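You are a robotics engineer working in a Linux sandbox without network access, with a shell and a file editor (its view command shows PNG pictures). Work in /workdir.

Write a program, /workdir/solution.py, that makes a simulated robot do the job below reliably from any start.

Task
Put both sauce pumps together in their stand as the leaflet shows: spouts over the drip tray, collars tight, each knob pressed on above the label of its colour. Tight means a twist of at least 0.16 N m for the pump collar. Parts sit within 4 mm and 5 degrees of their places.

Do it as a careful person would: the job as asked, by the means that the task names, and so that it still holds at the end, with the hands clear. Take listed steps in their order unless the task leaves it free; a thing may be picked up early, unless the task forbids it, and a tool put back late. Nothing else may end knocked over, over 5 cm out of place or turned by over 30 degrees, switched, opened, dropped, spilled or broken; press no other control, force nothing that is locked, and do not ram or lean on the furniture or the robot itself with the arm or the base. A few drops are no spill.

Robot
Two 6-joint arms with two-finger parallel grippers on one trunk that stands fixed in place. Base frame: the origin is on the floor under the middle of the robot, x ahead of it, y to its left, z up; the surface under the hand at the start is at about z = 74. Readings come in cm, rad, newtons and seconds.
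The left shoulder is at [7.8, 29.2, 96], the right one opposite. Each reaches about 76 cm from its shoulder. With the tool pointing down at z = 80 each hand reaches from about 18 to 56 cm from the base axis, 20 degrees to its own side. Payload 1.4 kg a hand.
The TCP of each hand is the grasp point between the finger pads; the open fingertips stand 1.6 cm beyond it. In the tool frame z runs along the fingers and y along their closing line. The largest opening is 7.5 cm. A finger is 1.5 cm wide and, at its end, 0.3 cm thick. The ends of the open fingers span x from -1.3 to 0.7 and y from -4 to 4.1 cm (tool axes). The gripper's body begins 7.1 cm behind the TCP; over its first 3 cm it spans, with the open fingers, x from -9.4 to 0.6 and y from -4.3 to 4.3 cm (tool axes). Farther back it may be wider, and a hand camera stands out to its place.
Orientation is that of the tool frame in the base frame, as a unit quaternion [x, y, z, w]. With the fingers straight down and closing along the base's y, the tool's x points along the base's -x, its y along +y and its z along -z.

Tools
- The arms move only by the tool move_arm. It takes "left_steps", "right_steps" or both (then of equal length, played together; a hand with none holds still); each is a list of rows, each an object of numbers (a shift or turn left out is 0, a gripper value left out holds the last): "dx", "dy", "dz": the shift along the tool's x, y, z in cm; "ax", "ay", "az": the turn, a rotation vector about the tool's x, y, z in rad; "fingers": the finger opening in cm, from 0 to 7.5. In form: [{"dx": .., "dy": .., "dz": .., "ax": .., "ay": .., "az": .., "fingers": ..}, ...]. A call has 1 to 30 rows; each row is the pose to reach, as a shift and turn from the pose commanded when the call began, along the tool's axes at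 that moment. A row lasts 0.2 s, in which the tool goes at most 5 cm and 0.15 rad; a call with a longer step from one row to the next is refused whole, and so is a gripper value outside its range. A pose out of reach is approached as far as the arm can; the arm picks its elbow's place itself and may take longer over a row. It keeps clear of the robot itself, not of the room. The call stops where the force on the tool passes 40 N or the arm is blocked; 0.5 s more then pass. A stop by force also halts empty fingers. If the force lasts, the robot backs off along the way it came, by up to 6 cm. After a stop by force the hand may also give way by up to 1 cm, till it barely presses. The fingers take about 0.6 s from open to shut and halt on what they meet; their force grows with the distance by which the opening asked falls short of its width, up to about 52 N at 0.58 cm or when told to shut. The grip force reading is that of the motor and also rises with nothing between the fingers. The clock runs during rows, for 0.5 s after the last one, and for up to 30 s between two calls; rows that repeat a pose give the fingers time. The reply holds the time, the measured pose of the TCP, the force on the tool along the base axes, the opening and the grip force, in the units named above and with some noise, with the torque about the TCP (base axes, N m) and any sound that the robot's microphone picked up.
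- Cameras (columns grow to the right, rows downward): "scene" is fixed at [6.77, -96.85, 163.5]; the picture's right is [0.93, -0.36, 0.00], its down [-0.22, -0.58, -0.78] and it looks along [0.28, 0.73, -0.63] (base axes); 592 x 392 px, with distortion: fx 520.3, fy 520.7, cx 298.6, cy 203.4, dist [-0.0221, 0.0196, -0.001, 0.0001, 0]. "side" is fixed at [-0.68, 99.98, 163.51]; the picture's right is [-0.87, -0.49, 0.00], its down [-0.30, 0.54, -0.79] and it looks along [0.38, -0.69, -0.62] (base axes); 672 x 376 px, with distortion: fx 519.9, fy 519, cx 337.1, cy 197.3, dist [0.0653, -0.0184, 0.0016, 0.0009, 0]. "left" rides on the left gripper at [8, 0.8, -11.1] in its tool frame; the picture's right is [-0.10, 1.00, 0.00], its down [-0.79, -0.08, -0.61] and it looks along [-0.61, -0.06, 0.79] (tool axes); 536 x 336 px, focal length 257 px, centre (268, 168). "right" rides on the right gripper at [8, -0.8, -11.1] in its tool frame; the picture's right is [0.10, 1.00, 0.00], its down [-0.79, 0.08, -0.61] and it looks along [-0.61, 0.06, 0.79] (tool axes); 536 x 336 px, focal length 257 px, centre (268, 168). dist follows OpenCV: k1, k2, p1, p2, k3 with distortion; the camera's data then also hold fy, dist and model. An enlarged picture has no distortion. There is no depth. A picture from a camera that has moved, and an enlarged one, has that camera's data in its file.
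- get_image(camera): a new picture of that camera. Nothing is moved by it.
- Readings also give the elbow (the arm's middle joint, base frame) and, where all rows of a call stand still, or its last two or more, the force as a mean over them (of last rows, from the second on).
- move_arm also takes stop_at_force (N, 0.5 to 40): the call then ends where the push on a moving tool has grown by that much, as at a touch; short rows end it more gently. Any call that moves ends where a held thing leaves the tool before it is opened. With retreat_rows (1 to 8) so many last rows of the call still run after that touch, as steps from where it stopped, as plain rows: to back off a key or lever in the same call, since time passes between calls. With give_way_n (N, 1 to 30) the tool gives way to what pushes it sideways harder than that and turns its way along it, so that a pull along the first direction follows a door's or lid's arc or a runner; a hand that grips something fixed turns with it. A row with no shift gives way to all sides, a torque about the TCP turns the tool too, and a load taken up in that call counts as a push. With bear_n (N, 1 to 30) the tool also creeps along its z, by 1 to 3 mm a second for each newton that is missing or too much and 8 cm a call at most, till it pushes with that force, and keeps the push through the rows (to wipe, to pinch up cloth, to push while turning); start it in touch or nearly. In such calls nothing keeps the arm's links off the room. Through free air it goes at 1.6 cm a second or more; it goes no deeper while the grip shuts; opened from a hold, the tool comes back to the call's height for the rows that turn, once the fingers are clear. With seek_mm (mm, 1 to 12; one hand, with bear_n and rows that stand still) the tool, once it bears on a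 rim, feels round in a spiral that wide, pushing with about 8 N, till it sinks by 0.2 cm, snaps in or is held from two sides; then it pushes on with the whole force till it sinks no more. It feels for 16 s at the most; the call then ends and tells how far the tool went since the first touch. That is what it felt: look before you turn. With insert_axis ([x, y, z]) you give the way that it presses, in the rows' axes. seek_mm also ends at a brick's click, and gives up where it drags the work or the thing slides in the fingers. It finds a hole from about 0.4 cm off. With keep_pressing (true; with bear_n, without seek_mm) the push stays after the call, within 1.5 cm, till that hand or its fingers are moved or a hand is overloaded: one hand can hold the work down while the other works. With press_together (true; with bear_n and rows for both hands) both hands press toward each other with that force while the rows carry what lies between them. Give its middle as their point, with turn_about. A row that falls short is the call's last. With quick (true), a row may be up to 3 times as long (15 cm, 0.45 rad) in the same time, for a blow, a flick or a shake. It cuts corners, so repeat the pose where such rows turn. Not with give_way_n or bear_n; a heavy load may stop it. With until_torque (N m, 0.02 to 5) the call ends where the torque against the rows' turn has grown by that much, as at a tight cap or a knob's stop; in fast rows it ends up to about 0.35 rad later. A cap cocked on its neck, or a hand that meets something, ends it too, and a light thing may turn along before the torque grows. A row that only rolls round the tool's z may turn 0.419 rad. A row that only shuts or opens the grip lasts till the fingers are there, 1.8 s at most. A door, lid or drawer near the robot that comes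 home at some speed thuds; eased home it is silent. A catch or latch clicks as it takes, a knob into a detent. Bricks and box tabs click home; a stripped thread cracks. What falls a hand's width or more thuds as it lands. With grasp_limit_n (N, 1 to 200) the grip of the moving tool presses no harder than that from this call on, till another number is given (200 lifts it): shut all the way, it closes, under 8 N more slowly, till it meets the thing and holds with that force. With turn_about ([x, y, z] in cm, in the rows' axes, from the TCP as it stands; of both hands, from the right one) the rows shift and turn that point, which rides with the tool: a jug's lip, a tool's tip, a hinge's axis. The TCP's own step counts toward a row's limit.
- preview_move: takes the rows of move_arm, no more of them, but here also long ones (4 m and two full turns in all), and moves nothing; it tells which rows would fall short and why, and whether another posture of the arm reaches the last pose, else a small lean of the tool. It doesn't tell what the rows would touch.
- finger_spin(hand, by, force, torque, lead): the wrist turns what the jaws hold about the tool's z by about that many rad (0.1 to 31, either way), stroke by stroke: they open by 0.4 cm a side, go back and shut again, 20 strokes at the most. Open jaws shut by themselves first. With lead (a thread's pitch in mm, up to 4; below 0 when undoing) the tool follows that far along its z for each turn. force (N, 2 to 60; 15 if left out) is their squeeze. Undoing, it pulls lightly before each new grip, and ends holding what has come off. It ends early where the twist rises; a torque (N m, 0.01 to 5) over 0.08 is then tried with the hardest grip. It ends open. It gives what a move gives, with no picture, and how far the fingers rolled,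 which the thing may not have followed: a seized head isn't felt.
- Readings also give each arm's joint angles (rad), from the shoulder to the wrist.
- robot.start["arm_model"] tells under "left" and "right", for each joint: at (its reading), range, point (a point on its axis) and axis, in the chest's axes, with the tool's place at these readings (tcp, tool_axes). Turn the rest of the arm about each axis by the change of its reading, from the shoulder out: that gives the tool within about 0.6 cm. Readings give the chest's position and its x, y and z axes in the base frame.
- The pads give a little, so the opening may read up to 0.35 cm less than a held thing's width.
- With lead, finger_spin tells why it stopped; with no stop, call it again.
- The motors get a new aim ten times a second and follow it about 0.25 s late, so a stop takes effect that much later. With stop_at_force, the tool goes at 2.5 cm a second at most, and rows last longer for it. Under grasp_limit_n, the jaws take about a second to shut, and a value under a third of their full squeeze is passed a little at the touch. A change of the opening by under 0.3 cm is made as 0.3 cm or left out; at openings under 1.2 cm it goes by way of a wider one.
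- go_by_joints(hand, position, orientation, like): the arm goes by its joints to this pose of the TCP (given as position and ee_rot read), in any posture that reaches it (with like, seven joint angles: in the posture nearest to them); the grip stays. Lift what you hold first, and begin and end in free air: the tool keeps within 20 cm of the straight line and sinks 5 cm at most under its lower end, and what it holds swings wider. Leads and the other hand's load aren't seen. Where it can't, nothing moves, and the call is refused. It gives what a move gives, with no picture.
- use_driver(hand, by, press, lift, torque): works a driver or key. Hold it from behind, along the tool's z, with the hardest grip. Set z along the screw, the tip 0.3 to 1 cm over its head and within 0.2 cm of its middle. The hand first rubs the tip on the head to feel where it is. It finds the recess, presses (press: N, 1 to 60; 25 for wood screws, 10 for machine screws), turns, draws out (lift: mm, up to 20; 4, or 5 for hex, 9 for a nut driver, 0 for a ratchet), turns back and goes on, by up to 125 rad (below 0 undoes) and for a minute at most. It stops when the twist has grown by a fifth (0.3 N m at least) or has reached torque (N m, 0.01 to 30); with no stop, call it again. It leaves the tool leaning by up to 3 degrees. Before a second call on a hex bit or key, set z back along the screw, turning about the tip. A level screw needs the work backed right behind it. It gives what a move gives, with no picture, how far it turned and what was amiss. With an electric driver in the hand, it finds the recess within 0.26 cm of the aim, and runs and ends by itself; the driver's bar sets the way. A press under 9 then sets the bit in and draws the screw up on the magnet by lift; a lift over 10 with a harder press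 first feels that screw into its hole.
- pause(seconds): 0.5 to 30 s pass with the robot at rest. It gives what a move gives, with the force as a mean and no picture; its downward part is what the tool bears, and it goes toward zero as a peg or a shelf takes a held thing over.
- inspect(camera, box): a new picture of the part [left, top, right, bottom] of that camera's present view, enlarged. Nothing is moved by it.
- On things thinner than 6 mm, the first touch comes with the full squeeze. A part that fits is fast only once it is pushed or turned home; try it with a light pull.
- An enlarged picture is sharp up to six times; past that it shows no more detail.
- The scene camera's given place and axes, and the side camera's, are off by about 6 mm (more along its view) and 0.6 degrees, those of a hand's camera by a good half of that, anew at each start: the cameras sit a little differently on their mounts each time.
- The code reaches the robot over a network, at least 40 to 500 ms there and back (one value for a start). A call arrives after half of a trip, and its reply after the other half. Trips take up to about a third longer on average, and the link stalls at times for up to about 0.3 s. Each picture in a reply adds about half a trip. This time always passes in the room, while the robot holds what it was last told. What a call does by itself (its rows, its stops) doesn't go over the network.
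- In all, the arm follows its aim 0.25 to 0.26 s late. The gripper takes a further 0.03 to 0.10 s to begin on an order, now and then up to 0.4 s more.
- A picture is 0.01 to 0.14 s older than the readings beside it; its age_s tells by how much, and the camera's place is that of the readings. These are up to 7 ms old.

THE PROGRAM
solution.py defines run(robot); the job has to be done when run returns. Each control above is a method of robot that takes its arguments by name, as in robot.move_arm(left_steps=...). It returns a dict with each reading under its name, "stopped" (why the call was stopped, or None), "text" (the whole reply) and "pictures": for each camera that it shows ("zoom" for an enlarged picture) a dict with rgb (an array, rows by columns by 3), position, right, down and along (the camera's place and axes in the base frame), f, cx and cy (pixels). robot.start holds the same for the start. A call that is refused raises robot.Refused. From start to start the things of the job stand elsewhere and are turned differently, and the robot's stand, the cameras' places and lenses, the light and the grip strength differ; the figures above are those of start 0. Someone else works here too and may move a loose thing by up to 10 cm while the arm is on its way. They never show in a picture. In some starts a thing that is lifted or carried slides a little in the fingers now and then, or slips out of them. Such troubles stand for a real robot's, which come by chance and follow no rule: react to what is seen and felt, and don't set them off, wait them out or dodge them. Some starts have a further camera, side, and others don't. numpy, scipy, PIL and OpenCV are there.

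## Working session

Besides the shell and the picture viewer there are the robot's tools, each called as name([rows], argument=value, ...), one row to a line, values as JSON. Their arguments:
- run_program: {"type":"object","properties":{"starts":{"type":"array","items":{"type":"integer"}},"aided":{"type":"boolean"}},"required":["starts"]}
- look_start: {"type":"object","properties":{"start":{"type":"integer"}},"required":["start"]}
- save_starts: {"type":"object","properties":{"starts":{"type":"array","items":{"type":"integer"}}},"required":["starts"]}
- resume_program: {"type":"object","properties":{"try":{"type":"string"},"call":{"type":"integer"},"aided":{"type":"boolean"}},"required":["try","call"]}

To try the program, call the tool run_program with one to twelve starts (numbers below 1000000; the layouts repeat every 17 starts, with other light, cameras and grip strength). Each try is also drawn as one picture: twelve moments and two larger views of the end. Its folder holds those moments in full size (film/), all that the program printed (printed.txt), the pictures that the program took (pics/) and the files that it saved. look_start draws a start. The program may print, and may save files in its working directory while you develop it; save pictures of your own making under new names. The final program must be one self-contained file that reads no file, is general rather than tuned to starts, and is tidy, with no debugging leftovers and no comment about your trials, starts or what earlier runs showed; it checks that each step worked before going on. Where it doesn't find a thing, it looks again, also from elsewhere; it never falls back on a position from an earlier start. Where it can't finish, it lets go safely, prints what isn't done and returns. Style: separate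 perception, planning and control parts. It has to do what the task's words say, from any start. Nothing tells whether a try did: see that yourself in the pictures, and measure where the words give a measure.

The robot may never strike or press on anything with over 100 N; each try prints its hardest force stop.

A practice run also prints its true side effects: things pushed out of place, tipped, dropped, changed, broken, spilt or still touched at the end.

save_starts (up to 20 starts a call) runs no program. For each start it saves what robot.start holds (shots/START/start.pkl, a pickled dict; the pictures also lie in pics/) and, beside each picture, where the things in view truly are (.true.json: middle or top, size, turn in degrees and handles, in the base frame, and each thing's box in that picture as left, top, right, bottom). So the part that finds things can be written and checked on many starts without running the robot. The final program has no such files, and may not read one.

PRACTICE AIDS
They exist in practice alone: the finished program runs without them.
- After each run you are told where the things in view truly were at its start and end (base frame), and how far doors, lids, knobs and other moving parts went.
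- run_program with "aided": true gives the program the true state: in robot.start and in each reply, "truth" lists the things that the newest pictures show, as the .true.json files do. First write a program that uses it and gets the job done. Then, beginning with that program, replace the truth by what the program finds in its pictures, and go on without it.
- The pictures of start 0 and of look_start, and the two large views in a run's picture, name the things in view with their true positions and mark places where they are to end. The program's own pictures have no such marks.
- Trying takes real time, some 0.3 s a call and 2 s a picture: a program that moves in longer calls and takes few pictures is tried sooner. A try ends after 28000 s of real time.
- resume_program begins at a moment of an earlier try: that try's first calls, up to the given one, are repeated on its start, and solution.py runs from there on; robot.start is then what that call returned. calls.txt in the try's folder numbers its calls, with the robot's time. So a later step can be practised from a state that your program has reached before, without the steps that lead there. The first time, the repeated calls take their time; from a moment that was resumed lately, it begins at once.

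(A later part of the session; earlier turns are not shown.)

```bash
cd /workdir && cat src/g_search.py
```

```text
from f_world import *  # build:drop

# ---------------------------------------------------------------- perception: finding things

STOCK = {"stand": 1, "rack": 1, "jar": 2, "tray": 1, "lid": 2, "knob": 2, "collar": 2, "barrel": 2, "plunger": 2}
WIDE = ("jar", "lid", "tray", "rack")


def chroma(rgb):
    logs = np.log(rgb + 8)
    return logs[..., ::2] - logs[..., 1:2]


def ring(radius, z, x=0.0, n=6):
    return [(x + radius * math.cos(a), radius * math.sin(a), z) for a in np.arange(n) * 2 * math.pi / n]


def lattice(xs, ys, z):
    return [(x, y, z) for x in xs for y in ys]


SPOTS = {
    "stand": {"light": lattice((0, -5, 5), (0, -5.3, 5.3, -9.5, 9.5), 5.5) + lattice((-11,), (-8, 0, 8), 1.1)},
    "rack": {"grey": lattice((0, -1.9, 1.9), (0, -5.5, 5.5, -10.4, 10.4), 3.3)},
    "jar": {"light": lattice((0, -5, 5), (0, -4, 4), 7.9) + lattice((-4.6, 4.6), (-3.6, 3.6), 2)},
    "tray": {"dark": lattice((0, -2, 2), (0, -4.4, 4.4, -8.8, 8.8), 1.5)},
    "lid": {"dark": lattice((0, -5, 5), (0, -4, 4), 1.05), "light": [(-5.5, 0, 5.0), (-7.5, 0, 5.15)]},
    "knob": {"vivid": [(0, 0, 3)] + ring(1.3, 2.6)},
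    "collar": {"grey": [(0, 0, 1.5)] + ring(1.7, 2.6) + ring(1.7, 0.6)},
    "barrel": {"dark": [(0, 0, 10.1)], "light": ring(1.4, 10.1, n=8)},
    "plunger": {"light": [(0, 0, z) for z in (9, 5, 7, 11, 13)]},
}
FALLEN_SPOTS = {**SPOTS, "barrel": {"other": [(0, 0, z) for z in (5, 1, 3, 7, 9.5)]}}


class Pattern:
    """How a thing in one rest pose shows from anywhere above: some edges, and some spots of known tone."""

    def __init__(self, kind, rest):
        shape = SHAPES[kind]
        self.kind, self.rest = kind, rest
        points, tangents = (np.vstack(part) for part in zip(*shape.creases))
        eyes = apply(inverse(rest), ring(120, 200, n=5))
        shown = np.flatnonzero(sum(~shape.hides(eye, points) for eye in eyes) >= 4)
        shown = shown[::1 + len(shown) // (90 if shape.period else 40)]
        edges = [(points[k], tangents[k], 0) for k in shown]
        for solid in shape.solids if shape.period == 0 else ():
            for s in (np.arange(0.5, solid.z1 - solid.z0, 1.0) if "s" in solid.lines else ()):
                edges += [((0, 0, solid.z0 + s), UP, side * solid.low[4]) for side in (-1, 1)]
        points, tangents, self.offsets = (np.array(part, float) for part in zip(*edges))
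        self.points, self.tangents = apply(rest, points), tangents @ rest[:3, :3].T
        self.spots = {tone: apply(rest, points) for tone, points in (FALLEN_SPOTS if tilt_of(rest) else SPOTS)[kind].items()}
        cloud = apply(rest, shape.surface(1.0))
        low, high = np.percentile(cloud[:, :2], 2, axis=0) - 1.3, np.percentile(cloud[:, :2], 98, axis=0) + 1.3
        around = section_ring(rect(low[0], high[0], low[1], high[1], 2.0), 0.2 * max(high - low))
        self.around = np.column_stack([around, np.full(len(around), 0.6 * cloud[:, 2].max())])[::1 + len(around) // 16]
        period = shape.period if abs(rest[2, 2]) > 0.99 else 2 * math.pi
        extent = np.hypot(*self.points[:, :2].T).max()
        self.step = 0.6 if period else 0.35
        self.yaws = np.linspace(0, period, 1 + int(period * extent / 0.9), endpoint=False)


class Sight:
    """A picture from a known place, with the tone of each pixel."""

    def __init__(self, world, camera, picture):
        self.world, self.camera, self.picture = world, camera, picture
        self.arms = [Body(hand.shape, hand.T) for hand in world.hands.values()] + [hand.links() for hand in world.hands.values()]
        self.colour, light = chroma(picture.smooth), picture.smooth.mean(2)
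        cells = world.ground.table_samples()
        u, v = self.pixels(cells[self.shown(cells, self.arms + world.things)]).T
        self.tones = None
        if len(u) > 40:
            samples = self.colour[v, u]
            crowd = (np.linalg.norm(samples[:, None] - samples[::5], axis=2) < 0.12).sum(1)
            usual = samples[np.argmax(crowd * np.minimum(np.linalg.norm(samples, axis=1), 0.35) ** 2)]
            ramp = lambda value, low, high: np.clip((value - low) / (high - low), 0, 1)
            table = ramp(np.linalg.norm(self.colour - usual, axis=2), *np.array([0.55, 0.35]) * max(np.linalg.norm(usual), 0.2))
            light = light / np.average(light[v, u], weights=table[v, u] + 1e-6)
            vivid = ramp(np.linalg.norm(self.colour, axis=2), 0.45, 0.8)
            self.tones = {"table": table, "other": 1 - table, "vivid": (1 - table) * vivid,
                          "grey": (1 - table) * ramp(light, 1.7, 1.3) * (1 - vivid),
                          "dark": (1 - 0.7 * table) * ramp(light, 1.15, 0.85) * (1 - vivid * (1 - table)),
                          "light": (1 - table) * ramp(light, 0.7, 1.2) * (1 - vivid)}
            solid = cv2.erode((table > 0.5).astype(np.uint8), np.ones((7, 7)))
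            self.hull = cv2.dilate(cv2.fillConvexPoly(solid, cv2.convexHull(cv2.findNonZero(solid)), 1), np.ones((25, 25)))

    def pixels(self, points):
        pixels = np.rint(self.picture.pixels(apply(inverse(self.camera.T), points)))
        return np.clip(pixels, 0, self.picture.size - 1).astype(int)

    def shown(self, points, blockers):
        local = apply(inverse(self.camera.T), points)
        shown = self.picture.inside(self.picture.pixels(local)) & (local[:, 2] > 2)
        for body in blockers:
            into = inverse(body.T)
            shown[shown] = ~body.shape.hides(apply(into, self.camera.position), apply(into, points[shown]))
        return shown

    def tone_at(self, tone, local):
        pixels = self.picture.pixels(local).astype(np.float32)
        return cv2.remap(self.tones[tone], pixels[..., 0], pixels[..., 1], cv2.INTER_NEAREST)

    def scores(self, pattern, places, yaw):
        """How well the pattern fits at each of the places, by its tones and then by its edges."""
        turn = self.camera.T[:3, :3].T @ rot((0, 0, yaw))
        origins = apply(inverse(self.camera.T), places).astype(np.float32)[:, None]
        tones = [self.tone_at(tone, origins + (spots @ turn.T).astype(np.float32)).mean(1) for tone, spots in pattern.spots.items()]
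        tone = np.average(tones, axis=0, weights=[len(spots) for spots in pattern.spots.values()])
        bare = self.tone_at("table", origins + (pattern.around @ turn.T).astype(np.float32)).mean(1)
        scores, likely = np.zeros(len(places)), np.argsort(-tone - 0.6 * bare)[:max(150, 6000 // len(pattern.yaws))]
        likely = likely[tone[likely] > 0.4]
        local, t = origins[likely] + pattern.points @ turn.T, pattern.tangents @ turn.T
        along = t[:, :2] - local[..., :2] * t[:, 2:] / local[..., 2:]
        normals = unit(along[..., ::-1] * [-1, 1])
        pixels = self.picture.pixels(local) + normals * (self.picture.f * pattern.offsets / local[..., 2])[..., None]
        if len(likely):
            spread = 2 if self.picture.f / np.median(local[..., 2]) < 11 else 4
            scores[likely] = self.picture.edge_score(pixels, normals, spread).mean(1) + 0.3 * tone[likely] + 0.15 * bare[likely]
        return scores

    def candidates(self, pattern, places, most):
        """The likeliest poses of a thing at some of these places, with their scores."""
        u, v = self.pixels(places).T
        places = places[self.hull[v, u] > 0]
        tone, spots = next(iter(pattern.spots.items()))
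        middles = places + [0, 0, spots[0][2]]
        u, v = self.pixels(middles).T
        likely = cv2.dilate(self.tones[tone], np.ones((5, 5)))[v, u] > 0.4
        places = places[likely][self.shown(middles[likely], self.arms)][:30000]
        if not len(places):
            return []
        scores = np.array([self.scores(pattern, places, yaw) for yaw in pattern.yaws])
        found = []
        for _ in range(6 * most):
            j, k = np.unravel_index(scores.argmax(), scores.shape)
            if len(found) == most or scores[j, k] < 0.4:
                break
            T = flat_pose(*places[k], pattern.yaws[j]) @ pattern.rest
            if not self.world.is_taken(SHAPES[pattern.kind], T):
                found.append((float(scores[j, k]), T))
            scores[:, np.linalg.norm(places - places[k], axis=1) < (3 if len(pattern.yaws) > 1 else 1.5)] = 0
        return found

    def shows_table_at(self, points):
        u, v = self.pixels(points[self.shown(points, [])]).T
        return self.tones is not None and self.tones["table"][v, u].sum() > 0.7 * len(points)

    def colour_of(self, frame, points, blockers=()):
        """The summed chroma of the vivid ones among these points of frame."""
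        points = apply(frame, points)
        u, v = self.pixels(points[self.shown(points, blockers)]).T
        return self.tones["vivid"][v, u] @ self.colour[v, u]


@functools.lru_cache(maxsize=None)
def patterns_of(kind):
    """The pattern of a thing that stands upright, then those of one that has fallen."""
    return [Pattern(kind, rest) for rest in [pose((0, 0, RACK_FLOOR if kind == "plunger" else 0)), *FALLEN.get(kind, ())]]


class Ground:
    """The table in cells: where it is bare, and how high unknown things on it may be."""

    CELL, CORNER, CELLS = 0.5, np.array([5.0, -80.0]), np.array([200, 320])
    LEVELS = np.array([0, 1.5, 3, 4.5, 6, 8, 11, 15, 20, 28])

    def __init__(self):
        index = np.indices(self.CELLS).reshape(2, -1).T
        self.points = np.column_stack([self.CORNER + (index + 0.5) * self.CELL, np.full(len(index), TABLE)])
        self.ceiling, self.covered = np.full(len(index), self.LEVELS[-1]), []
        self.bare, self.heights = np.zeros(self.CELLS, bool), np.zeros(self.CELLS, np.float32)

    def table_samples(self):
        """Points at which the bare table has been seen or, at first, is to be expected."""
        seen = self.points[self.ceiling == 0]
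        if len(seen) < 3000:
            return np.array(lattice(np.arange(32, 72, 1.5), np.arange(-40, 41, 1.5), TABLE))
        return seen[::1 + len(seen) // 2000]

    def places(self, step, on=(), reach=0.5):
        """Where a thing may rest: on the table, or on top of those of these things that are within its reach."""
        places = np.stack(np.meshgrid(np.arange(18, 92, step), np.arange(-62, 62, step), [TABLE]), -1).reshape(-1, 3)
        cells = lambda points: tuple(np.clip(((points[:, :2] - self.CORNER) / self.CELL).astype(int), 0, self.CELLS - 1).T)
        tops = np.full(self.CELLS, TABLE)
        for thing in on:
            points = apply(thing.T, thing.shape.surface(0.4))
            np.maximum.at(tops, cells(points), points[:, 2])
        places[:, 2] = cv2.dilate(tops, np.ones((1 + 2 * int(reach / self.CELL),) * 2))[cells(places)]
        return places[places[:, 2] > TABLE + 0.8] if on else places

    def carve(self, sight):
        """Where the table shows, the line of sight to it is free."""
        eye, table = sight.camera.position, cv2.erode(sight.tones["table"], np.ones((3, 3)))
        for level in self.LEVELS[:-1]:
            index = np.flatnonzero((self.ceiling > level) & (unit(eye - self.points - level * UP)[:, 2] > 0.42))
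            index = index[sight.shown(self.points[index] + level * UP, [] if level else sight.arms)]
            u, v = sight.pixels(self.points[index] + level * UP).T
            self.ceiling[index[table[v, u] > 0.6]] = level
            if level == 0:
                self.covered.append((eye, index[sight.tones["table"][v, u] < 0.3]))

    def explain(self, things):
        """What covers the table and is none of these things is an obstacle."""
        grid = lambda flags: flags.reshape(self.CELLS).astype(np.uint8)
        kernel = lambda n: cv2.getStructuringElement(cv2.MORPH_ELLIPSE, (n, n))
        bare = cv2.morphologyEx(grid(self.ceiling == 0), cv2.MORPH_OPEN, kernel(5))
        top = cv2.fillConvexPoly(bare.copy(), cv2.convexHull(cv2.findNonZero(bare)), 1).ravel() > 0
        strange = np.zeros(len(self.points), bool)
        for k, (eye, index) in enumerate(self.covered):
            index, hidden = index[top[index] & (self.ceiling[index] > 0)], np.zeros(len(self.points), bool)
            for thing in things:
                into = inverse(thing.T)
                hidden[index] |= thing.shape.hides(apply(into, eye), apply(into, self.points[index]))
            index = index[cv2.dilate(grid(hidden), kernel(7)).ravel()[index] == 0]
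            self.covered[k], strange[index] = (eye, index), True
        strange = cv2.morphologyEx(grid(strange), cv2.MORPH_OPEN, kernel(5))
        self.heights = (strange * (TABLE + self.ceiling.reshape(self.CELLS))).astype(np.float32)
        self.bare = cv2.morphologyEx(grid(top) & (strange == 0), cv2.MORPH_OPEN, kernel(5)) > 0


class Finder:
    """Searches pictures for the things that the world still lacks, and reads the labels."""

    def __init__(self, world):
        self.world, self.labels = world, {1: np.zeros(2), -1: np.zeros(2)}
        self.strays, self.merits, world.ground = {}, {}, Ground()

    def missing(self):
        return [kind for kind, count in STOCK.items() if len(self.world.of_kind(kind)) < count]

    def unseen(self):
        """The kinds of which a thing has never been found."""
        known = [thing.kind for thing in (*self.world.things, *self.strays)]
        return [kind for kind, count in STOCK.items() if known.count(kind) < count]

    def labels_read(self):
        return min(map(np.linalg.norm, self.labels.values())) > 8 and unit(self.labels[1]) @ unit(self.labels[-1]) < 0.85

    def sight(self, camera, points=None):
        box = camera.frame(points)
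        if box is None:
            return None
        picture = self.world.picture(camera, box)
        if self.world.things:
            self.world.fit({camera: picture}, self.world.things)
        sight = Sight(self.world, camera, picture)
        return sight if sight.tones else None

    def survey(self, camera, points=None):
        sight = self.sight(camera, points)
        if sight is None:
            return
        for stray in list(self.strays):
            self.trace(sight, stray)
        for kind in self.unseen():
            pattern = patterns_of(kind)[0]
            for score, T in sight.candidates(pattern, self.world.ground.places(pattern.step), STOCK[kind] + 1):
                if score > 0.64 and kind in self.unseen():
                    self.confirm(sight, kind, T, score)
        self.read_labels(sight)
        self.world.ground.carve(sight)

    def confirm(self, sight, kind, T, score):
        """Try an upright candidate on an enlarged picture, and keep it if it holds."""
        world, camera, shape = self.world, sight.camera, SHAPES[kind]
        if world.is_taken(shape, T):
            return
        saved = world.belief.save()
        thing = world.add(kind, shifted(T, world.floor_at(T[:3, 3]) * UP), [3, 3, 0.02, 0.002, 0.002, 0.08 * bool(shape.period)])
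        rough, fine = world.fit({camera: sight.picture}, [thing], 5.0).get(thing, 0), 0
        if rough > 0.5 and not world.is_taken(shape, thing.T, thing):
            views = world.views(thing.points(), [camera])
            fine = world.fit(views, [thing], 8.0).get(thing, 0) * min(1.0, world.share_in_sight(thing, views) / 0.4)
        self.verdict(kind, thing, score, rough, fine)  # build:drop
        if fine > 0.6:
            thing.colour = unit(sight.colour_of(thing.T, SPOTS["knob"]["vivid"])) if kind == "knob" else None
            self.keep_better(thing, fine)
        else:
            world.remove(thing, saved)

    def keep_better(self, thing, merit):
        """Of two wide things that were found at one place, only one can be true."""
        self.merits[thing] = merit
        for other in self.world.of_kind(*WIDE) if thing.kind in WIDE else ():
            if other is not thing and gap(other.T, thing.T)[0] < 4.5:
                return self.world.remove(min(thing, other, key=lambda found: self.merits.get(found, 1)))

    def lose(self, thing, *guesses):
        """Forget where a thing is, but for some guesses; from now on it is looked for in any pose."""
        self.strays[thing] = [*guesses, thing.T]
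        self.world.remove(thing)

    def stray_poses(self, sight, stray):
        """Where the picture suggests that a stray thing is, best first."""
        ground, last = self.world.ground, self.strays[stray][-1][:3, 3]
        reach, found = 0.8 * np.abs(stray.shape.surface(1.0)[:, 1]).max(), []
        for pattern in patterns_of(stray.kind):
            layers = [ground.places(pattern.step)] + [ground.places(pattern.step, self.world.things, r) for r in (0.5, reach)]
            found += sight.candidates(pattern, layers[0], 2) + sight.candidates(pattern, np.vstack(layers[1:]), 2)
        ranked = [(score - 0.003 * np.linalg.norm((T[:3, 3] - last)[:2]), T) for score, T in found]
        return [(score, T) for score, T in sorted(ranked, key=lambda pair: -pair[0])[:5] if score > 0.5]

    def trace(self, sight, stray):
        """Try the likely poses of a stray thing from all cameras, and keep the best if it holds."""
        world, shape = self.world, stray.shape
        guesses, self.strays[stray] = self.strays[stray][:-1], self.strays[stray][-1:]
        poses = [(1.0, T) for T in guesses] + self.stray_poses(sight, stray)
        saved, pictures, best = world.belief.save(), [], (0.62, None, None)
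        for score, T in poses:
            thing = world.add(stray.kind, T, [0.02, 0.02, 0.02, 0.002, 0.002, 0.002])
            views = next((views for at, views in pictures if gap(at, T)[0] < 0.3 * shape.radius + 1), None)
            if views is None:
                views = world.views(np.vstack([thing.points() + shift for shift in (-1.5, 1.5)]))
                pictures.append((T, views))
            loosen = lambda scale: thing.jolt(pose(apply(T, shape.middle)), [0.5 + 0.1 * scale] * 2 + [0.2 * scale - 0.15]
                                              + [0.03 * scale - 0.025] * 2 + [0.1])
            support = world.refit(views, [thing], loosen, 0.75).get(thing, 0)
            merit = support * min(1.0, world.share_in_sight(thing, views) / (0.5 if score < 1 else 0.1))
            merit *= thing.points()[:, 2].min() > TABLE - 0.6 and not world.is_taken(shape, thing.T, thing)
            self.verdict(stray.kind, thing, score, support, merit)  # build:drop
            best = max(best, (merit, thing.T, views), key=lambda option: option[0])
            world.remove(thing, saved)
        if best[1] is not None:
            thing = world.add(stray.kind, best[1], [0.3, 0.3, 0.15, 0.02, 0.02, 0.02])
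            world.fit(best[2], [thing], 4.0)
            thing.colour = stray.colour
            del self.strays[stray]

    def verdict(self, *what):  # build:drop
        pass  # build:drop

    def read_labels(self, sight):
        for stand in self.world.of_kind("stand"):
            for side in self.labels:
                heights = np.linspace(*LABEL_Z, 6)[1:-1]
                spots = [(STAND_FRONT - 0.1, side * BAY_Y + y, z) for y in np.linspace(-3.5, 3.5, 12) for z in heights]
                self.labels[side] += sight.colour_of(stand.T, spots, self.world.things + sight.arms)
```

```bash
cd /workdir && cat src/d_vision.py | sed -n 60,145p; grep -n "def unit" -A4 src/a_geometry.py; tail -25 runs/042_start120/printed.txt | cut -c1-200
```

```text
        direction = np.rint(np.arctan2(normals[..., 1], normals[..., 0]) * DIRECTIONS / math.pi).astype(int) % DIRECTIONS
        u, v = (np.rint(pixels[..., k]).astype(int) for k in (0, 1))
        ok = (u >= 0) & (u < self.size[0]) & (v >= 0) & (v < self.size[1])
        return self.edge_map(spread)[direction, v * ok, u * ok] * ok

    def nearest_edges(self, pixels, normals, room, reach):
        """How far along each normal, within its room, the likeliest edge lies, and how strong it is."""
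        steps = np.arange(-math.ceil(2 * reach) - 2, math.ceil(2 * reach) + 2.1, 0.5)
        along = np.stack([-normals[:, 1], normals[:, 0]], 1)
        profile = 0
        for side in (-1.2, 0, 1.2):
            at = ((pixels + side * along)[:, None] + steps[:, None] * normals[:, None]).astype(np.float32)
            profile = profile + cv2.remap(self.smooth, at[..., 0], at[..., 1], cv2.INTER_LINEAR,
                                          borderMode=cv2.BORDER_REPLICATE) / 3
        slope = np.sqrt(((profile[:, 3:] - profile[:, :-3]) ** 2).mean(2)) / 1.5
        before, here, after = slope[:, :-2], slope[:, 1:-1], slope[:, 2:]
        offset = (steps[1:-4] + 0.75) + 0.25 * (after - before) / np.maximum(2 * here - before - after, 1e-6)
        allowed = (offset > -room[:, :1]) & (offset < room[:, 1:])
        strength = self.strength(here) * ((here >= before) & (here > after) & allowed)
        best = np.argmax(strength * here ** 0.25 * np.exp(-0.5 * np.minimum((offset / reach) ** 2, 50)), axis=1)
        rows = np.arange(len(best))
        strength = strength[rows, best]
        return np.where(strength > 0, offset[rows, best], 0), strength


class Outline:
    """The edges of one thing that a camera can see."""

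    def __init__(self, picture, camera, shape, place, blockers=(), spacing=3.0):
        self.picture = picture
        eye = apply(inverse(place), camera[:3, 3])
        self.points, self.tangents, self.runs, self.spacing = shape.outline(eye)
        self.project(inverse(camera) @ place)
        self.all_runs = len(self.points)
        self.index = np.arange(len(self.points))
        self.keep(picture.inside(self.pixels) & (self.local[:, 2] > 2) & (self.length > 0.15))
        cells = np.column_stack([self.runs, np.floor(self.pixels / spacing)]).astype(np.int64) @ [1 << 24, 1 << 12, 1]
        self.keep(np.sort(np.unique(cells, return_index=True)[1]))
        self.keep(~shape.hides(eye, self.points))
        self.unblocked = len(self.points)
        for other, where in blockers:
            if len(self.points):
                into = inverse(where)
                self.keep(~other.hides(apply(into, camera[:3, 3]), apply(into @ place, self.points)))
        self.gaps = self.gaps_to_neighbours(spacing)

    def gaps_to_neighbours(self, least):
        """Pixels to the next edge that runs alongside, against and with each normal."""
        (u, v), (nu, nv) = self.pixels.T.astype(np.float32), self.normals.T.astype(np.float32)
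        du, dv = u - u[:, None], v - v[:, None]
        parallel = nu * nu[:, None] + nv * nv[:, None]
        alongside = (np.abs(parallel) > 0.8) & (self.runs != self.runs[:, None])
        parallel = np.where(alongside, parallel, 1)
        across = (du * nu + dv * nv) / parallel
        span = np.maximum(least, 0.6 * self.spacing * self.length * self.picture.f / self.local[:, 2])
        alongside &= np.abs((dv * nu[:, None] - du * nv[:, None]) / parallel) < span
        alongside &= np.abs(across) > 0.4
        return np.column_stack([np.where(alongside & (s * across > 0), s * across, 99).min(1, initial=99) for s in (-1, 1)])

    def match(self, reach):
        """Offsets to the picture's edges, their strength, and the doubt from edges too close to tell apart."""
        offset, strength = self.picture.nearest_edges(self.pixels, self.normals, np.maximum(0.55 * self.gaps, 1.0), reach)
        crowding = self.gaps.min(1)
        return offset, strength, np.where(crowding < 4, 0.5 * np.minimum(crowding, 4.5 - crowding), 0)

    def __len__(self):
        return len(self.points)

    def keep(self, which):
        for name in ("points", "tangents", "runs", "spacing", "local", "pixels", "normals", "length", "index"):
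            setattr(self, name, getattr(self, name)[which])

    def project(self, into_camera):
        self.local = apply(into_camera, self.points)
        self.pixels = self.picture.pixels(self.local)
        t = self.tangents @ into_camera[:3, :3].T
        along = t[:, :2] - self.local[:, :2] * t[:, 2:] / np.maximum(self.local[:, 2:], 1e-3)
        self.length = np.hypot(along[:, 0], along[:, 1])
        self.normals = np.stack([-along[:, 1], along[:, 0]], 1) / np.maximum(self.length, 1e-9)[:, None]

    def motion(self, camera):
        """Pixels moved (points, 2, 6) per twist of the thing, given about the base frame's origin."""
        x, y, z = self.local.T
        lens = np.stack([np.stack([1 / z, 0 * z, -x / z ** 2], 1), np.stack([0 * z, 1 / z, -y / z ** 2], 1)], 1)
        shift = self.picture.f * lens @ camera[:3, :3].T
        return np.concatenate([shift, cross(apply(camera, self.local)[:, None], shift)], 2)
18:def unit(v):
19-    v = np.asarray(v, float)
20-    return v / np.maximum(np.linalg.norm(v, axis=-1, keepdims=True), 1e-12)
21-
22-
  File "/workdir/src/j_skills.py", line 205, in take
    self.worker.hover(hand, thing, self.grasp.tool, self.rise(tool()), hold.opening)
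    ~~~~~~~~~~~~~~~~~^^^^^^^^^^^^^^^^^^^^^^^^^^^^^^^^^^^^^^^^^^^^^^^^^^^^^^^^^^^^^^^
  File "/workdir/src/j_skills.py", line 142, in hover
    self.take_stock([other for other in self.world.of_kind("rack", *SUPPORTS) if other.carrier is None and other is not thing])
    ~~~~~~~~~~~~~~~^^^^^^^^^^^^^^^^^^^^^^^^^^^^^^^^^^^^^^^^^^^^^^^^^^^^^^^^^^^^^^^^^^^^^^^^^^^^^^^^^^^^^^^^^^^^^^^^^^^^^^^^^^^^
  File "/workdir/src/j_skills.py", line 132, in take_stock
    support = self.world.fit(views, things + self.world.of_kind("stand"))
  File "/workdir/src/f_world.py", line 210, in fit
    return self.align(views, things, widest).support
           ~~~~~~~~~~^^^^^^^^^^^^^^^^^^^^^^^
  File "/workdir/src/f_world.py", line 198, in align
    alignment = Alignment(self.belief, views, things, self.blockers()).run(widest)
  File "/workdir/src/e_belief.py", line 224, in run
    moved = self.search(widest) if self.outlines else 0
            ~~~~~~~~~~~^^^^^^^^
  File "/workdir/src/e_belief.py", line 168, in search
    _, sizes, modes = np.linalg.svd(motion / math.sqrt(len(motion) / 2), full_matrices=False)
                      ~~~~~~~~~~~~~^^^^^^^^^^^^^^^^^^^^^^^^^^^^^^^^^^^^^^^^^^^^^^^^^^^^^^^^^^
    u, s, vh = gufunc(a, signature=signature)
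               ~~~~~~^^^^^^^^^^^^^^^^^^^^^^^^
    raise LinAlgError("SVD did not converge")
numpy.linalg.LinAlgError: SVD did not converge
```

```bash
cd /workdir && cat src/h_planning.py
```

```text
from g_search import *  # build:drop

# ---------------------------------------------------------------- planning: room for the hand


class Relief:
    """The height of all that stands on the table, grown by several margins."""

    CELL, CORNER, CELLS = Ground.CELL / 2, Ground.CORNER, Ground.CELLS * 2
    MARGINS = (0.1, 0.3, 0.6, 1.0, 1.8)

    def __init__(self, world, without=(), extra=()):
        bodies = [t for t in world.things if t not in without and not in_hand(t)] + list(extra)
        height, self.table = (layer.repeat(2, 0).repeat(2, 1) for layer in (world.ground.heights, world.ground.bare))
        height[:int((PLATFORM_FRONT - self.CORNER[0]) / self.CELL) + 1] = PLATFORM_TOP
        for body in bodies:
            points = apply(body.T, body.shape.surface(0.2 if body.shape.radius < 18 else 0.4))
            np.maximum.at(height, self.cells(points), points[:, 2])
        self.layers, self.costs = [], {}
        for margin in self.MARGINS:
            size = 2 * int(margin / self.CELL) + 1
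            self.layers.append(cv2.dilate(height, cv2.getStructuringElement(cv2.MORPH_ELLIPSE, (size, size))))
        self.room = None

    def cells(self, points):
        return tuple(np.clip(((points[:, :2] - self.CORNER) / self.CELL).astype(int), 0, self.CELLS - 1).T)

    def table_room(self):
        """For each cell, how far the bare table reaches round it."""
        if self.room is None:
            bare = (self.layers[1] < TABLE) & self.table
            self.room = self.CELL * cv2.distanceTransform(bare.astype(np.uint8), cv2.DIST_L2, 5)
        return self.room

    def headroom(self, points, level):
        """For each point, how high it is over whatever stands within that level's margin."""
        return points[:, 2] - self.layers[level][self.cells(points)]

    def clearance(self, points, may_skim):
        """The widest margin that the points keep; those marked may pass close over things."""
        cells, kept = self.cells(points), 0.0
        for margin, layer in zip(self.MARGINS, self.layers):
            if np.any(points[:, 2] - np.where(may_skim, 0.05, margin) < np.maximum(layer[cells], TABLE)):
                break
            kept = margin
        return kept


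def in_hand(thing):
    while isinstance(thing, Thing):
        thing = thing.carrier
    return thing is not None


@functools.lru_cache(maxsize=64)
def hand_cloud(opening, side):
    """Points on the hand, densest at the fingertips."""
    shape = hand_shape(opening, side)
    fine, coarse = shape.surface(0.3), shape.surface(0.9)
    return np.vstack([fine[fine[:, 2] > -1.5], coarse[coarse[:, 2] <= -1.5]])


def arm_spheres(hand, q):
    """Centres of spheres, 5 cm in radius, that cover the forearm, the wrist and the hand."""
    p, _, T = hand.kinematics.joints_in_space(q)
    s = np.linspace(0, 1, 6)[:, None]
    return np.vstack([p[2] + s * (p[3] - p[2]), p[4], apply(T, [(-4.4, 0, -17), (-4.4, 0, -10), (-3, 0, -4), (6, 0, -11)])])


BALL = 5 * unit([(x, y, -z) for x in (-1, 0, 1) for y in (-1, 0, 1) for z in (0.1, 1)])


def arms_apart(hand, q, other, other_q):
    return np.linalg.norm(arm_spheres(hand, q)[:, None] - arm_spheres(other, other_q), axis=2).min()


def arm_cloud(hand, q):
    return (arm_spheres(hand, q)[:8, None] + BALL).reshape(-1, 3)


def ease(hand, q):
    """How comfortably the arm takes this posture: the least room, in rad, that a joint has left."""
    return -1.0 if q is None else min(hand.kinematics.margin(q), 0.5 * (q[2] - hand.kinematics.stretched) - 0.1)


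# ---------------------------------------------------------------- planning: grasps


class Hold:
    """A way to hold a kind of thing that stands upright.

    The pads close on the vertical line through at, and the fingertips reach down to the height tips.
    headings are the directions, in the thing's frame, in which the hand may lean; None means any.
    """

    def __init__(self, at, tips, width, opening, headings=None):
        self.at, self.tips, self.width, self.opening, self.headings = at, tips, width, opening, headings

    def position(self, R, pitch):
        return np.append(self.at - (R @ PAD)[:2], self.tips + 1.6 * math.cos(pitch) + 0.45 * math.sin(pitch))


class CrossHold:
    """A way to hold a round thing from any direction: at a level on its axis, with the fingertips reaching past it."""

    def __init__(self, level, past, width, opening):
        self.level, self.past, self.width, self.opening, self.headings = level, past, width, opening, None

    def position(self, R, pitch):
        bite = np.clip((self.past - 0.68 * abs(math.cos(pitch))) / max(abs(math.sin(pitch)), 0.1), -0.2, 0.8)
        return self.level * UP - R @ (-0.22, 0, 1.6 - bite)


PAD = np.array([-0.45, 0.0, 0.35])
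HOLDS = {
    "tray": [Hold((x, 0), 0.6, 0.38, 2.0, (heading,)) for heading, x in ((0, -0.4), (math.pi, 0.4))],
    "jar": [Hold((0, y), 5.7, 0.3, 2.2, (0, math.pi)) for y in (-4.33, 4.33)]
    + [Hold((x, 0), 5.7, 0.3, 2.2, (-math.pi / 2, math.pi / 2)) for x in (-5.33, 5.33)],
    "lid": [Hold((NECK_X, 0), 1.35, 3.5, 5.2)],
    "barrel": [Hold((0, 0), 8.85, 3.38, 5.2)],
    "plunger": [Hold((0, 0), 11.0, 1.02, 3.0)],
    "collar": [Hold((0, 0), 0.55, 4.6, 6.2)],
    "knob": [Hold((0, 0), 1.2, 3.8, 5.6)],
}
CROSS_HOLDS = {
    "barrel": [CrossHold(9.4, 1.1, 3.38, 5.2)],
    "plunger": [CrossHold(9.5, 0.52, 1.02, 3.0), CrossHold(2.0, 0.75, 1.88, 3.6)],
    "collar": [CrossHold(1.4, 0.9, 4.6, 6.2)],
    "knob": [CrossHold(2.1, 1.0, 3.8, 5.6)],
}
TIGHT_HOLDS = {
    "lid": [Hold((NECK_X, 0), 1.7, 3.5, 4.3)],
    "barrel": [Hold((0, 0), 9.0, 3.38, 4.2)],
    "collar": [Hold((0, 0), 1.2, 4.6, 5.4)],
    "knob": [Hold((0, 0), 1.6, 3.8, 4.6)],
}
PITCHES = [math.radians(p) for p in range(-10, 72, 4)]
ALL_PITCHES = [math.radians(p) for p in range(-177, 180, 6)]


class Grasp:
    """A hold with the hand's heading and pitch; tool is the hand's pose in the thing's frame."""

    def __init__(self, hold, heading, pitch):
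        self.hold, self.heading, self.pitch = hold, heading, pitch
        R = tool_rotation(heading, pitch)
        self.tool = pose(hold.position(R, pitch), R)
        self.contact = self.tool @ pose(PAD)


@functools.lru_cache(maxsize=None)
def grasps_for(kind, hold, pitch):
    """All grasps with this hold and pitch in which the hand itself keeps off the thing."""
    shape = SHAPES[kind]
    tests = [(cloud[cloud[:, 2] < depth], room) for cloud, depth, room in (
        (hand_cloud(hold.opening, 1), 2, 0.15), (hand_cloud(hold.width, -1), -3.5, 0.05), (hand_cloud(hold.opening, -1), -6, 0.5))]
    clear = lambda grasp: all(shape.distance(apply(grasp.tool, cloud)).min() > room for cloud, room in tests)
    grasps = [Grasp(hold, heading, pitch) for heading in hold.headings or np.radians(np.arange(0, 360, 10))]
    if shape.period == 0:
        return grasps if clear(grasps[0]) else []
    return [grasp for grasp in grasps if clear(grasp)]


LEAST_COST = 1.1


def grasp_cost(hand, relief, T, hold, rise):
    """What speaks against the hand being at T with this hold and going straight up from there; inf if it can't."""
    q, cloud = hand.rough_joints(T), hand_cloud(hold.opening, hand.side)
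    clearance = relief.clearance(apply(T, cloud), cloud[:, 2] > -0.5) if ease(hand, q) >= 0.04 else 0
    room = min(ease(hand, q), ease(hand, hand.rough_joints(shifted(T, rise * UP)))) if clearance else 0
    if room < 0.04 or relief.headroom(arm_cloud(hand, q), -1).min() < 0:
        return math.inf
    across = max(0.0, -hand.side * T[1, 3] - 12)
    return 0.6 / clearance + 0.35 / min(room, 0.45) + 0.4 * abs(q[4] - math.pi / 2) + 0.06 * across


class Station:
    """A pose of a thing, with the cost of each grasp on it there."""

    def __init__(self, kind, T, relief, rise=6.0, socket=None):
        self.kind, self.T, self.relief, self.rise, self.socket, self.costs = kind, T, relief, rise, socket, {}
        self.fallen = tilt_of(T) > 0.8

    def options(self, hand, hold, pitch):
        if (hand, hold, pitch) not in self.costs:
            self.costs[hand, hold, pitch] = np.array([self.cost(hand, grasp) for grasp in grasps_for(self.kind, hold, pitch)])
        return self.costs[hand, hold, pitch]

    def cost(self, hand, grasp):
        T, known = self.T @ grasp.tool, self.relief.costs
        fitting = self.socket is not None and self.socket.support is not None
        if T[2, 2] > 0.1 or abs(T[2, 1]) > 0.35 or fitting and grasp.hold not in HOLDS[self.kind]:
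            return math.inf
        key = hand, grasp.hold, self.rise, np.rint(T * 97).astype(int).tobytes()
        if key not in known:
            passed = [T] if self.socket is None else [shifted(T, shift) for shift in self.socket.way_in()]
            known[key] = max(grasp_cost(hand, self.relief, at, grasp.hold, self.rise) for at in passed) + 4 * T[2, 1] ** 2
        return known[key]

    def holds(self):
        """The holds and pitches to try here, and what each hold costs; a tight one only brings a thing out."""
        if self.fallen:
            return dict.fromkeys(CROSS_HOLDS.get(self.kind, ()), 0.0), ALL_PITCHES
        return dict.fromkeys(HOLDS[self.kind], 0.0) | dict.fromkeys(TIGHT_HOLDS.get(self.kind, ()), 1.5), PITCHES

    def least_cost(self, hands):
        """The cost of the best grasp on the thing here."""
        (holds, pitches), least = self.holds(), math.inf
        for hold, pitch, hand in itertools.product(holds, pitches[::2], hands):
            if least > holds[hold] + LEAST_COST + 0.2:
                least = min(least, holds[hold] + self.options(hand, hold, pitch).min(initial=math.inf))
        return least


# ---------------------------------------------------------------- planning: where things go, and by which route


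class Socket:
    """A place for a thing: its point at the height tip meets the point mouth of the support, then sinks by depth.

    It is first lowered at standoff from there (support's axes); rest is the way it lies, if not upright.
    """

    SLACK = {"collar": 0.45, "knob": 0.35, "lid": 0.22}

    def __init__(self, kind, support, mouth, depth=0.0, tip=0.0, yaw=0.0, standoff=(0, 0, 0), rest=np.eye(4)):
        self.kind, self.support, self.mouth, self.depth, self.tip, self.yaw = kind, support, mouth, depth, tip, yaw
        self.standoff, self.rest, self.slack = self.frame()[:3, :3] @ standoff, rest, self.SLACK.get(kind, 0.3)

    def frame(self):
        return np.eye(4) if self.support is None else self.support.T

    def seat(self):
        frame = self.frame()
        return flat_pose(*(apply(frame, self.mouth) - (self.tip + self.depth) * UP), yaw_of(frame) + self.yaw) @ self.rest

    def way_in(self):
        """The shifts from the seat at which the thing goes down."""
        return [np.zeros(3)] + [self.standoff + self.depth * UP] * bool(self.standoff.any())

    def holds(self, thing):
        off = inverse(self.seat()) @ thing.T
        square = tilt_of(off) < 0.045 and abs(yaw_of(off)) < 0.15 if thing.shape.period else tilt_of(off) < 0.1
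        return square and abs(off[2, 3]) < self.slack and np.hypot(*off[:2, 3]) < 0.6

    def station(self, relief):
        return Station(self.kind, self.seat(), relief, max(6.0, self.tip + self.depth + 3), self)

    def supports(self):
        chain, thing = [], self.support
        while thing is not None:
            chain.append(thing)
            thing = thing.carrier
        return chain


SUPPORTS = {"tray": "stand", "jar": "stand", "lid": "jar", "barrel": "lid", "plunger": "barrel", "collar": "plunger",
            "knob": "plunger"}


def sockets_for(kind, side, support):
    """The places, all equally good, that the leaflet gives a thing on this support."""
    if kind == "tray":
        return [Socket(kind, support, (LEDGE_X, 0, 1.16), 1.16 - STAND_FLOOR, yaw=yaw, standoff=(-2, 0, 0))
                for yaw in (0, math.pi)]
    if kind == "jar":
        return [Socket(kind, support, (0, side * BAY_Y, 5.58), 5.58 - STAND_FLOOR, yaw=yaw) for yaw in (0, math.pi)]
    if kind == "lid":
        return [Socket(kind, support, (0, 0, 7.98), 0.71, yaw=math.pi * (support.T[0, 0] < 0))]
    mouth, depth, tip = {"barrel": ((NECK_X, 0, NECK_TOP), 8.78, 0), "plunger": ((0, 0, 10.13), 9.53, 0),
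                         "collar": ((0, 0, 13.4), 3.3, 2.33), "knob": ((0, 0, 13.4), 1.1, 0)}[kind]
    return [Socket(kind, support, mouth, depth, tip)]


def table_spots(thing, relief, most=8, rest=np.eye(4)):
    """Roomy places on the table where the thing can be set down, at several turns."""
    grid = np.array([(x, y, TABLE) for x in np.arange(30, 66, 1.5) for y in np.arange(-45, 46, 1.5)])
    room = relief.table_room()[relief.cells(grid)]
    at, period = HOLDS[thing.kind][0].at if thing.kind == "lid" else (0, 0), thing.shape.period
    yaws = np.arange(0, period - 0.01, math.radians(20 if period > 4 else 15)) if period else [0.0]
    if tilt_of(rest) > 0:
        yaws = np.radians(np.arange(0, 360, 45))
    cloud, spots = apply(rest, thing.shape.surface(1.0)), []
    merit = np.minimum(room, thing.shape.radius + 6) - 0.08 * np.abs(grid[:, 0] - 47) - 99 * (room < 3.5)
    for _ in range(most):
        k = merit.argmax()
        if merit[k] < 0:
            break
        for T in (flat_pose(*grid[k], yaw) @ pose((-at[0], -at[1], 0)) for yaw in yaws):
            if relief.table_room()[relief.cells(apply(T, cloud))].min() > 1.2:
                spots.append(Socket(thing.kind, None, T[:3, 3], yaw=yaw_of(T), rest=rest).station(relief))
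        merit[np.linalg.norm(grid - grid[k], axis=1) < 9] = -99
    return spots


class Transfer:
    """One hand takes a thing with the grasp pick and sets it into the socket with the grasp place."""

    def __init__(self, cost, hand=None, pick=None, place=None, socket=None):
        self.cost, self.hand, self.pick, self.place, self.socket = cost, hand, pick, place, socket


def best_transfer(hands, source, targets, failed=()):
    """The cheapest transfer to one of the targets; those that resemble a failed one cost more."""
    best, kind = Transfer(math.inf), source.kind
    holds, pitches = source.holds()
    for hold, pitch, hand in itertools.product(holds, sorted(pitches, key=lambda pitch: abs(pitch - 0.65)), hands):
        extra = sum(0.5 + 1.5 * math.exp(-abs(pitch - old.pick.pitch) / 0.12) for old in failed if old.hand is hand)
        extra += holds[hold] + (0 if source.fallen else 4 * (pitch - 0.65) ** 2)
        if extra + 2 * LEAST_COST > best.cost:
            continue
        grasps, picks = grasps_for(kind, hold, pitch), source.options(hand, hold, pitch)
        for target in targets if picks.min(initial=math.inf) + extra + LEAST_COST < best.cost else ():
            places = target.options(hand, hold, pitch)
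            i, j = (picks.argmin(), places.argmin()) if SHAPES[kind].period == 0 else [(picks + places).argmin()] * 2
            if picks[i] + places[j] + extra < best.cost:
                best = Transfer(picks[i] + places[j] + extra, hand, grasps[i], grasps[j], target.socket)
    return best


def best_chain(hands, source, stops, targets, failed, enough):
    """The cheapest way to the targets, directly or, if that costs more than enough, by one of the stops()."""
    route = [best_transfer(hands, source, targets, failed)]
    cost = route[0].cost
    if cost > enough:
        firsts = [(best_transfer(hands, source, [stop], failed), stop) for stop in stops()]
        for first, stop in sorted(firsts, key=lambda pair: pair[0].cost):
            if first.cost + 2.5 < cost:
                last = best_transfer(hands, stop, targets)
                if first.cost + last.cost + 0.5 < cost:
                    route, cost = [first, last], first.cost + last.cost + 0.5
    return route if math.isfinite(cost) else []


def best_route(world, thing, sockets, without=(), failed=()):
    """The transfers that bring the thing to one of the sockets, or a fallen one upright; empty if there are none."""
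    hands, relief = list(world.hands.values()), Relief(world, [thing, *without])
    source = Station(thing.kind, thing.T, relief)
    if source.fallen:
        stops = lambda: [spot for rest in FALLEN.get(thing.kind, ())[:1] for spot in table_spots(thing, relief, 6, rest)]
        return best_chain(hands, source, stops, table_spots(thing, relief, 12), failed, 9.0)
    return best_chain(hands, source, lambda: table_spots(thing, relief), [socket.station(relief) for socket in sockets], failed, 5.5)


def finished_pumps(stand):
    """The bodies that will hinder the hands once the pumps are put together, and the tray on its way in."""
    ledge = sockets_for("tray", 0, stand)[0]
    bodies = [Body(SHAPES["tray"], shifted(ledge.seat(), 1.5 * ledge.standoff))]
    for side in HANDS.values():
        parts = {"stand": stand}
        for kind in ("jar", "lid", "barrel", "plunger"):
            parts[kind] = Body(SHAPES[kind], sockets_for(kind, side, parts[SUPPORTS[kind]])[0].seat())
        bodies += [parts["jar"], parts["lid"], parts["plunger"]]
    return bodies


def gets_shut_in(world, thing):
    """Whether the finished pumps would leave little room to take a thing from where it stands."""
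    stand, loose = world.of_kind("stand")[0], world.of_kind(*SUPPORTS)
    now, later = (Station(thing.kind, thing.T, Relief(world, loose, extra)).least_cost(world.hands.values())
                  for extra in ((), finished_pumps(stand)))
    return later > 3 and (later > now + 0.5 or math.isinf(now) and gap(thing.T, stand.T)[0] < 20)


def way_aside(world, thing, without=(), failed=()):
    """The transfers that bring the thing to some free place on the table; empty if there are none."""
    source = Station(thing.kind, thing.T, Relief(world, [thing, *without]))
    if source.fallen:
        return best_route(world, thing, [], without, failed)
    spots = table_spots(thing, Relief(world, extra=finished_pumps(world.of_kind("stand")[0])))
    return best_chain(list(world.hands.values()), source, list, spots, failed, math.inf)


class Pull:
    """The shut fingers hook into a thing's hole with the pose tool (in its frame) and draw it along the table by shift."""

    HOLES = {"lid": ((NECK_X, 0, NECK_TOP), 1.35), "collar": ((0, 0, 2.77), 0.58)}
    SHUT = Hold((0, 0), 0, 0, 0.0)

    def __init__(self, hand, tool, shift):
        self.hand, self.tool, self.shift = hand, tool, shift


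def hooked(thing, R):
    """The pose with this rotation at which the shut fingers rest in the thing's hole, and how deep."""
    (middle, radius), tips = Pull.HOLES[thing.kind], fingertips().surface(0.1) @ R.T
    options = []
    for ahead in np.linspace(-0.3, 0.5, 5):
        shift = ahead * unit(R[:, 2] * [1, 1, 0]) - R @ (-0.22, 0, 1.6) * [1, 1, 0]
        lowest = tips[np.linalg.norm((tips + shift)[:, :2], axis=1) > radius - 0.05, 2].min()
        options.append((lowest - tips[:, 2].min(), pose(apply(thing.T, middle) + shift - lowest * UP, R)))
    return max(options, key=lambda option: option[0])


def useful_shifts(world, thing, relief):
    """Ways to slide a thing over what it stands on to where it can be grasped, the best first, with their costs."""
    points, found = apply(thing.T, thing.shape.surface(0.6)), []
    is_free = lambda shift, length: (relief.headroom(points + shift, min(3, int(length / 1.3))).min() > -0.25
                                     and relief.table[relief.cells(points + shift)].all())
    for angle in np.radians(np.arange(0, 360, 20)):
        way = np.array([math.cos(angle), math.sin(angle), 0])
        for length in itertools.takewhile(lambda length: is_free(length * way, length), range(1, 17)):
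            if length in (1, 2, 4, 7, 10, 13, 16):
                cost = Station(thing.kind, shifted(thing.T, length * way), relief).least_cost(world.hands.values())
                found += [(cost + 0.05 * length + 1 / length, length * way)] * math.isfinite(cost)
                if cost < LEAST_COST + 0.3:
                    break
    return sorted(found, key=lambda option: option[0])


def best_pull(world, thing, without=()):
    """The best way to draw a thing out from where no hand can grasp it, or None."""
    hands, relief, best = world.hands.values(), Relief(world, [thing, *without]), (math.inf, None)
    if thing.kind not in Pull.HOLES or tilt_of(thing.T) > 0.05 or Station(thing.kind, thing.T, relief).least_cost(hands) < 4:
        return None
    shifts, both_ways = useful_shifts(world, thing, relief)[:6], lambda *sizes: {way * size for size in sizes for way in (1, -1)}
    poses = itertools.product(hands, both_ways(0, 0.25, 0.5, 0.7), PITCHES[7:19], both_ways(0, 0.25, 0.5, 1, 1.5))
    for hand, turn, pitch, roll in poses if shifts else ():
        away, cloud = thing.position - hand.kinematics.base, hand_cloud(0.0, hand.side)
        depth, T = hooked(thing, tool_rotation(math.atan2(away[1], away[0]) + turn, pitch) @ rot((0, 0, roll)))
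        cost = grasp_cost(hand, relief, T, Pull.SHUT, 3) - 5 * min(depth, 0.9) if depth > 0.35 else math.inf
        if cost < best[0] and thing.shape.distance(apply(inverse(thing.T) @ T, cloud[cloud[:, 2] < -1.5])).min() > 0.25:
            for there, shift in shifts:
                total = cost + there + max(grasp_cost(hand, relief, shifted(T, s * shift), Pull.SHUT, 3) for s in (0.2, 0.4, 0.7, 1))
                best = min(best, (total, Pull(hand, inverse(thing.T) @ T, shift)), key=lambda option: option[0])
    return best[1]


def stands_under(thing, socket):
    """Whether the thing is in the way of one that is let down into the socket."""
    seated = apply(socket.seat(), SHAPES[socket.kind].surface(1.0))
    apart = thing.points()[:, None] - np.vstack([seated + shift for shift in socket.way_in()])
    return bool(np.any((np.hypot(apart[..., 0], apart[..., 1]) < 1.3) & (apart[..., 2] > -0.5)))


def best_sweep(world, collar, home):
    """The hand, its pitch and the headings between which it can best turn the collar, down to the position home."""
    station, best = Station("collar", flat_pose(*home), Relief(world, [collar]), 3), (-math.inf, None)
    hold = HOLDS["collar"][0]
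    for hand in world.hands.values():
        for pitch in PITCHES:
            costs = sorted((wrap(g.heading), c) for g, c in zip(grasps_for("collar", hold, pitch), station.options(hand, hold, pitch)))
            first = None
            for heading, cost in costs:
                first = None if cost > 5 else heading if first is None else first
                if first is not None and heading > first + 0.3:
                    low = max(first, heading - 1.6)
                    merit = heading - low - 0.5 * pitch - 0.1 * abs(heading + low)
                    above = shifted(station.T @ Grasp(hold, (heading + low) / 2, pitch).tool, 7 * UP)
                    if merit > best[0] and ease(hand, hand.rough_joints(above)) > 0.04:
                        best = merit, (hand, pitch, heading, low)
    return best[1]


# ---------------------------------------------------------------- planning: paths


def joint_line(a, b, step=0.05):
    return [a + s * (b - a) for s in np.linspace(0, 1, 2 + int(np.abs(b - a).max() / step))[1:]]


def straight_path(hand, start, end, step=1.0):
    """Joint readings that take the hand along a straight line, or None."""
    distance, angle = gap(start, end)
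    path = [hand.joints_for(blend(start, end, s)) for s in np.linspace(0, 1, 2 + int(max(distance, 25 * angle) / step))[1:]]
    return None if any(hand.kinematics.margin(q) < 0.005 for q in path) else path


def plan_path(world, hand, goal, held=None, fingers=None):
    """Up, across and down to the goal, clear of everything: the three legs, or None if there is no such way.

    The fingers go across at the narrower of their present and their new opening.
    """
    relief, openings = Relief(world), [hand.opening, hand.opening if fingers is None else fingers]
    load = [] if held is None else [apply(held.value, held.shape.surface(1.2))]
    before, after, narrow = (np.vstack([hand_shape(round(opening), hand.side).surface(1.6), *load])
                             for opening in (*openings, min(openings)))
    others = np.vstack([arm_spheres(other, other.q) for other in world.hands.values() if other is not hand])
    apart = lambda q: np.linalg.norm(arm_spheres(hand, q)[:, None] - others, axis=2).min()
    least = min(11.5, apart(hand.q) - 1)

    def free(q, level, cloud, over=1.5):
        points = np.vstack([apply(hand.pose_at(q), cloud), arm_cloud(hand, q)])
        return points[:, 2].min() > TABLE + over and relief.headroom(points, level).min() > over and apart(q) > least

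    def ladder(T, cloud):
        """Postures from T straight up and, where the arm's reach ends, back towards its shoulder."""
        rungs, back = [hand.joints_for(T)], unit((hand.kinematics.base - T[:3, 3]) * [1, 1, 0])
        for step in [2 * UP] * 15 + [1.5 * (UP + back)] * 6:
            q = hand.joints_for(shifted(T, step))
            if hand.kinematics.margin(q) > 0.02 and len(rungs) < 16 and (step[2] == 2 or free(q, 0, cloud, 0.3)):
                rungs, T = rungs + [q], shifted(T, step)
        return rungs

    def exits(rungs, level, cloud):
        return [rungs[:k + 1] for k, q in enumerate(rungs) if free(q, level, cloud) and free(q, level, narrow)]

    if hand.kinematics.margin(hand.joints_for(goal)) < 0.005 or hand.joints_for(hand.T) is None:
        return None
    ladders = ladder(hand.T, before), ladder(goal, after)
    for level in (4, 3, 2, 1):
        ups, downs = exits(ladders[0], level, before), exits(ladders[1], level, after)
        pairs = [(ups[min(k, len(ups) - 1)], downs[min(k, len(downs) - 1)]) for k in (0, 1, 2, 4, 6, 9, 15)] if ups and downs else []
        for arch, (up, down) in itertools.product((0, 0.25, 0.5, 0.8), pairs):
            across = joint_line(up[-1], down[-1], 0.03)
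            bow = arch * np.abs(np.sin(np.linspace(0, math.pi, len(across) + 1)[1:])) ** 0.7
            across = [q + b * np.array([0, -0.8, 0, 0.3, 0, 0]) for q, b in zip(across, bow)]
            if all(hand.kinematics.margin(q) > 0.004 and free(q, level, narrow) for q in across):
                return up[1:], across, down[-2::-1]
    return None
```

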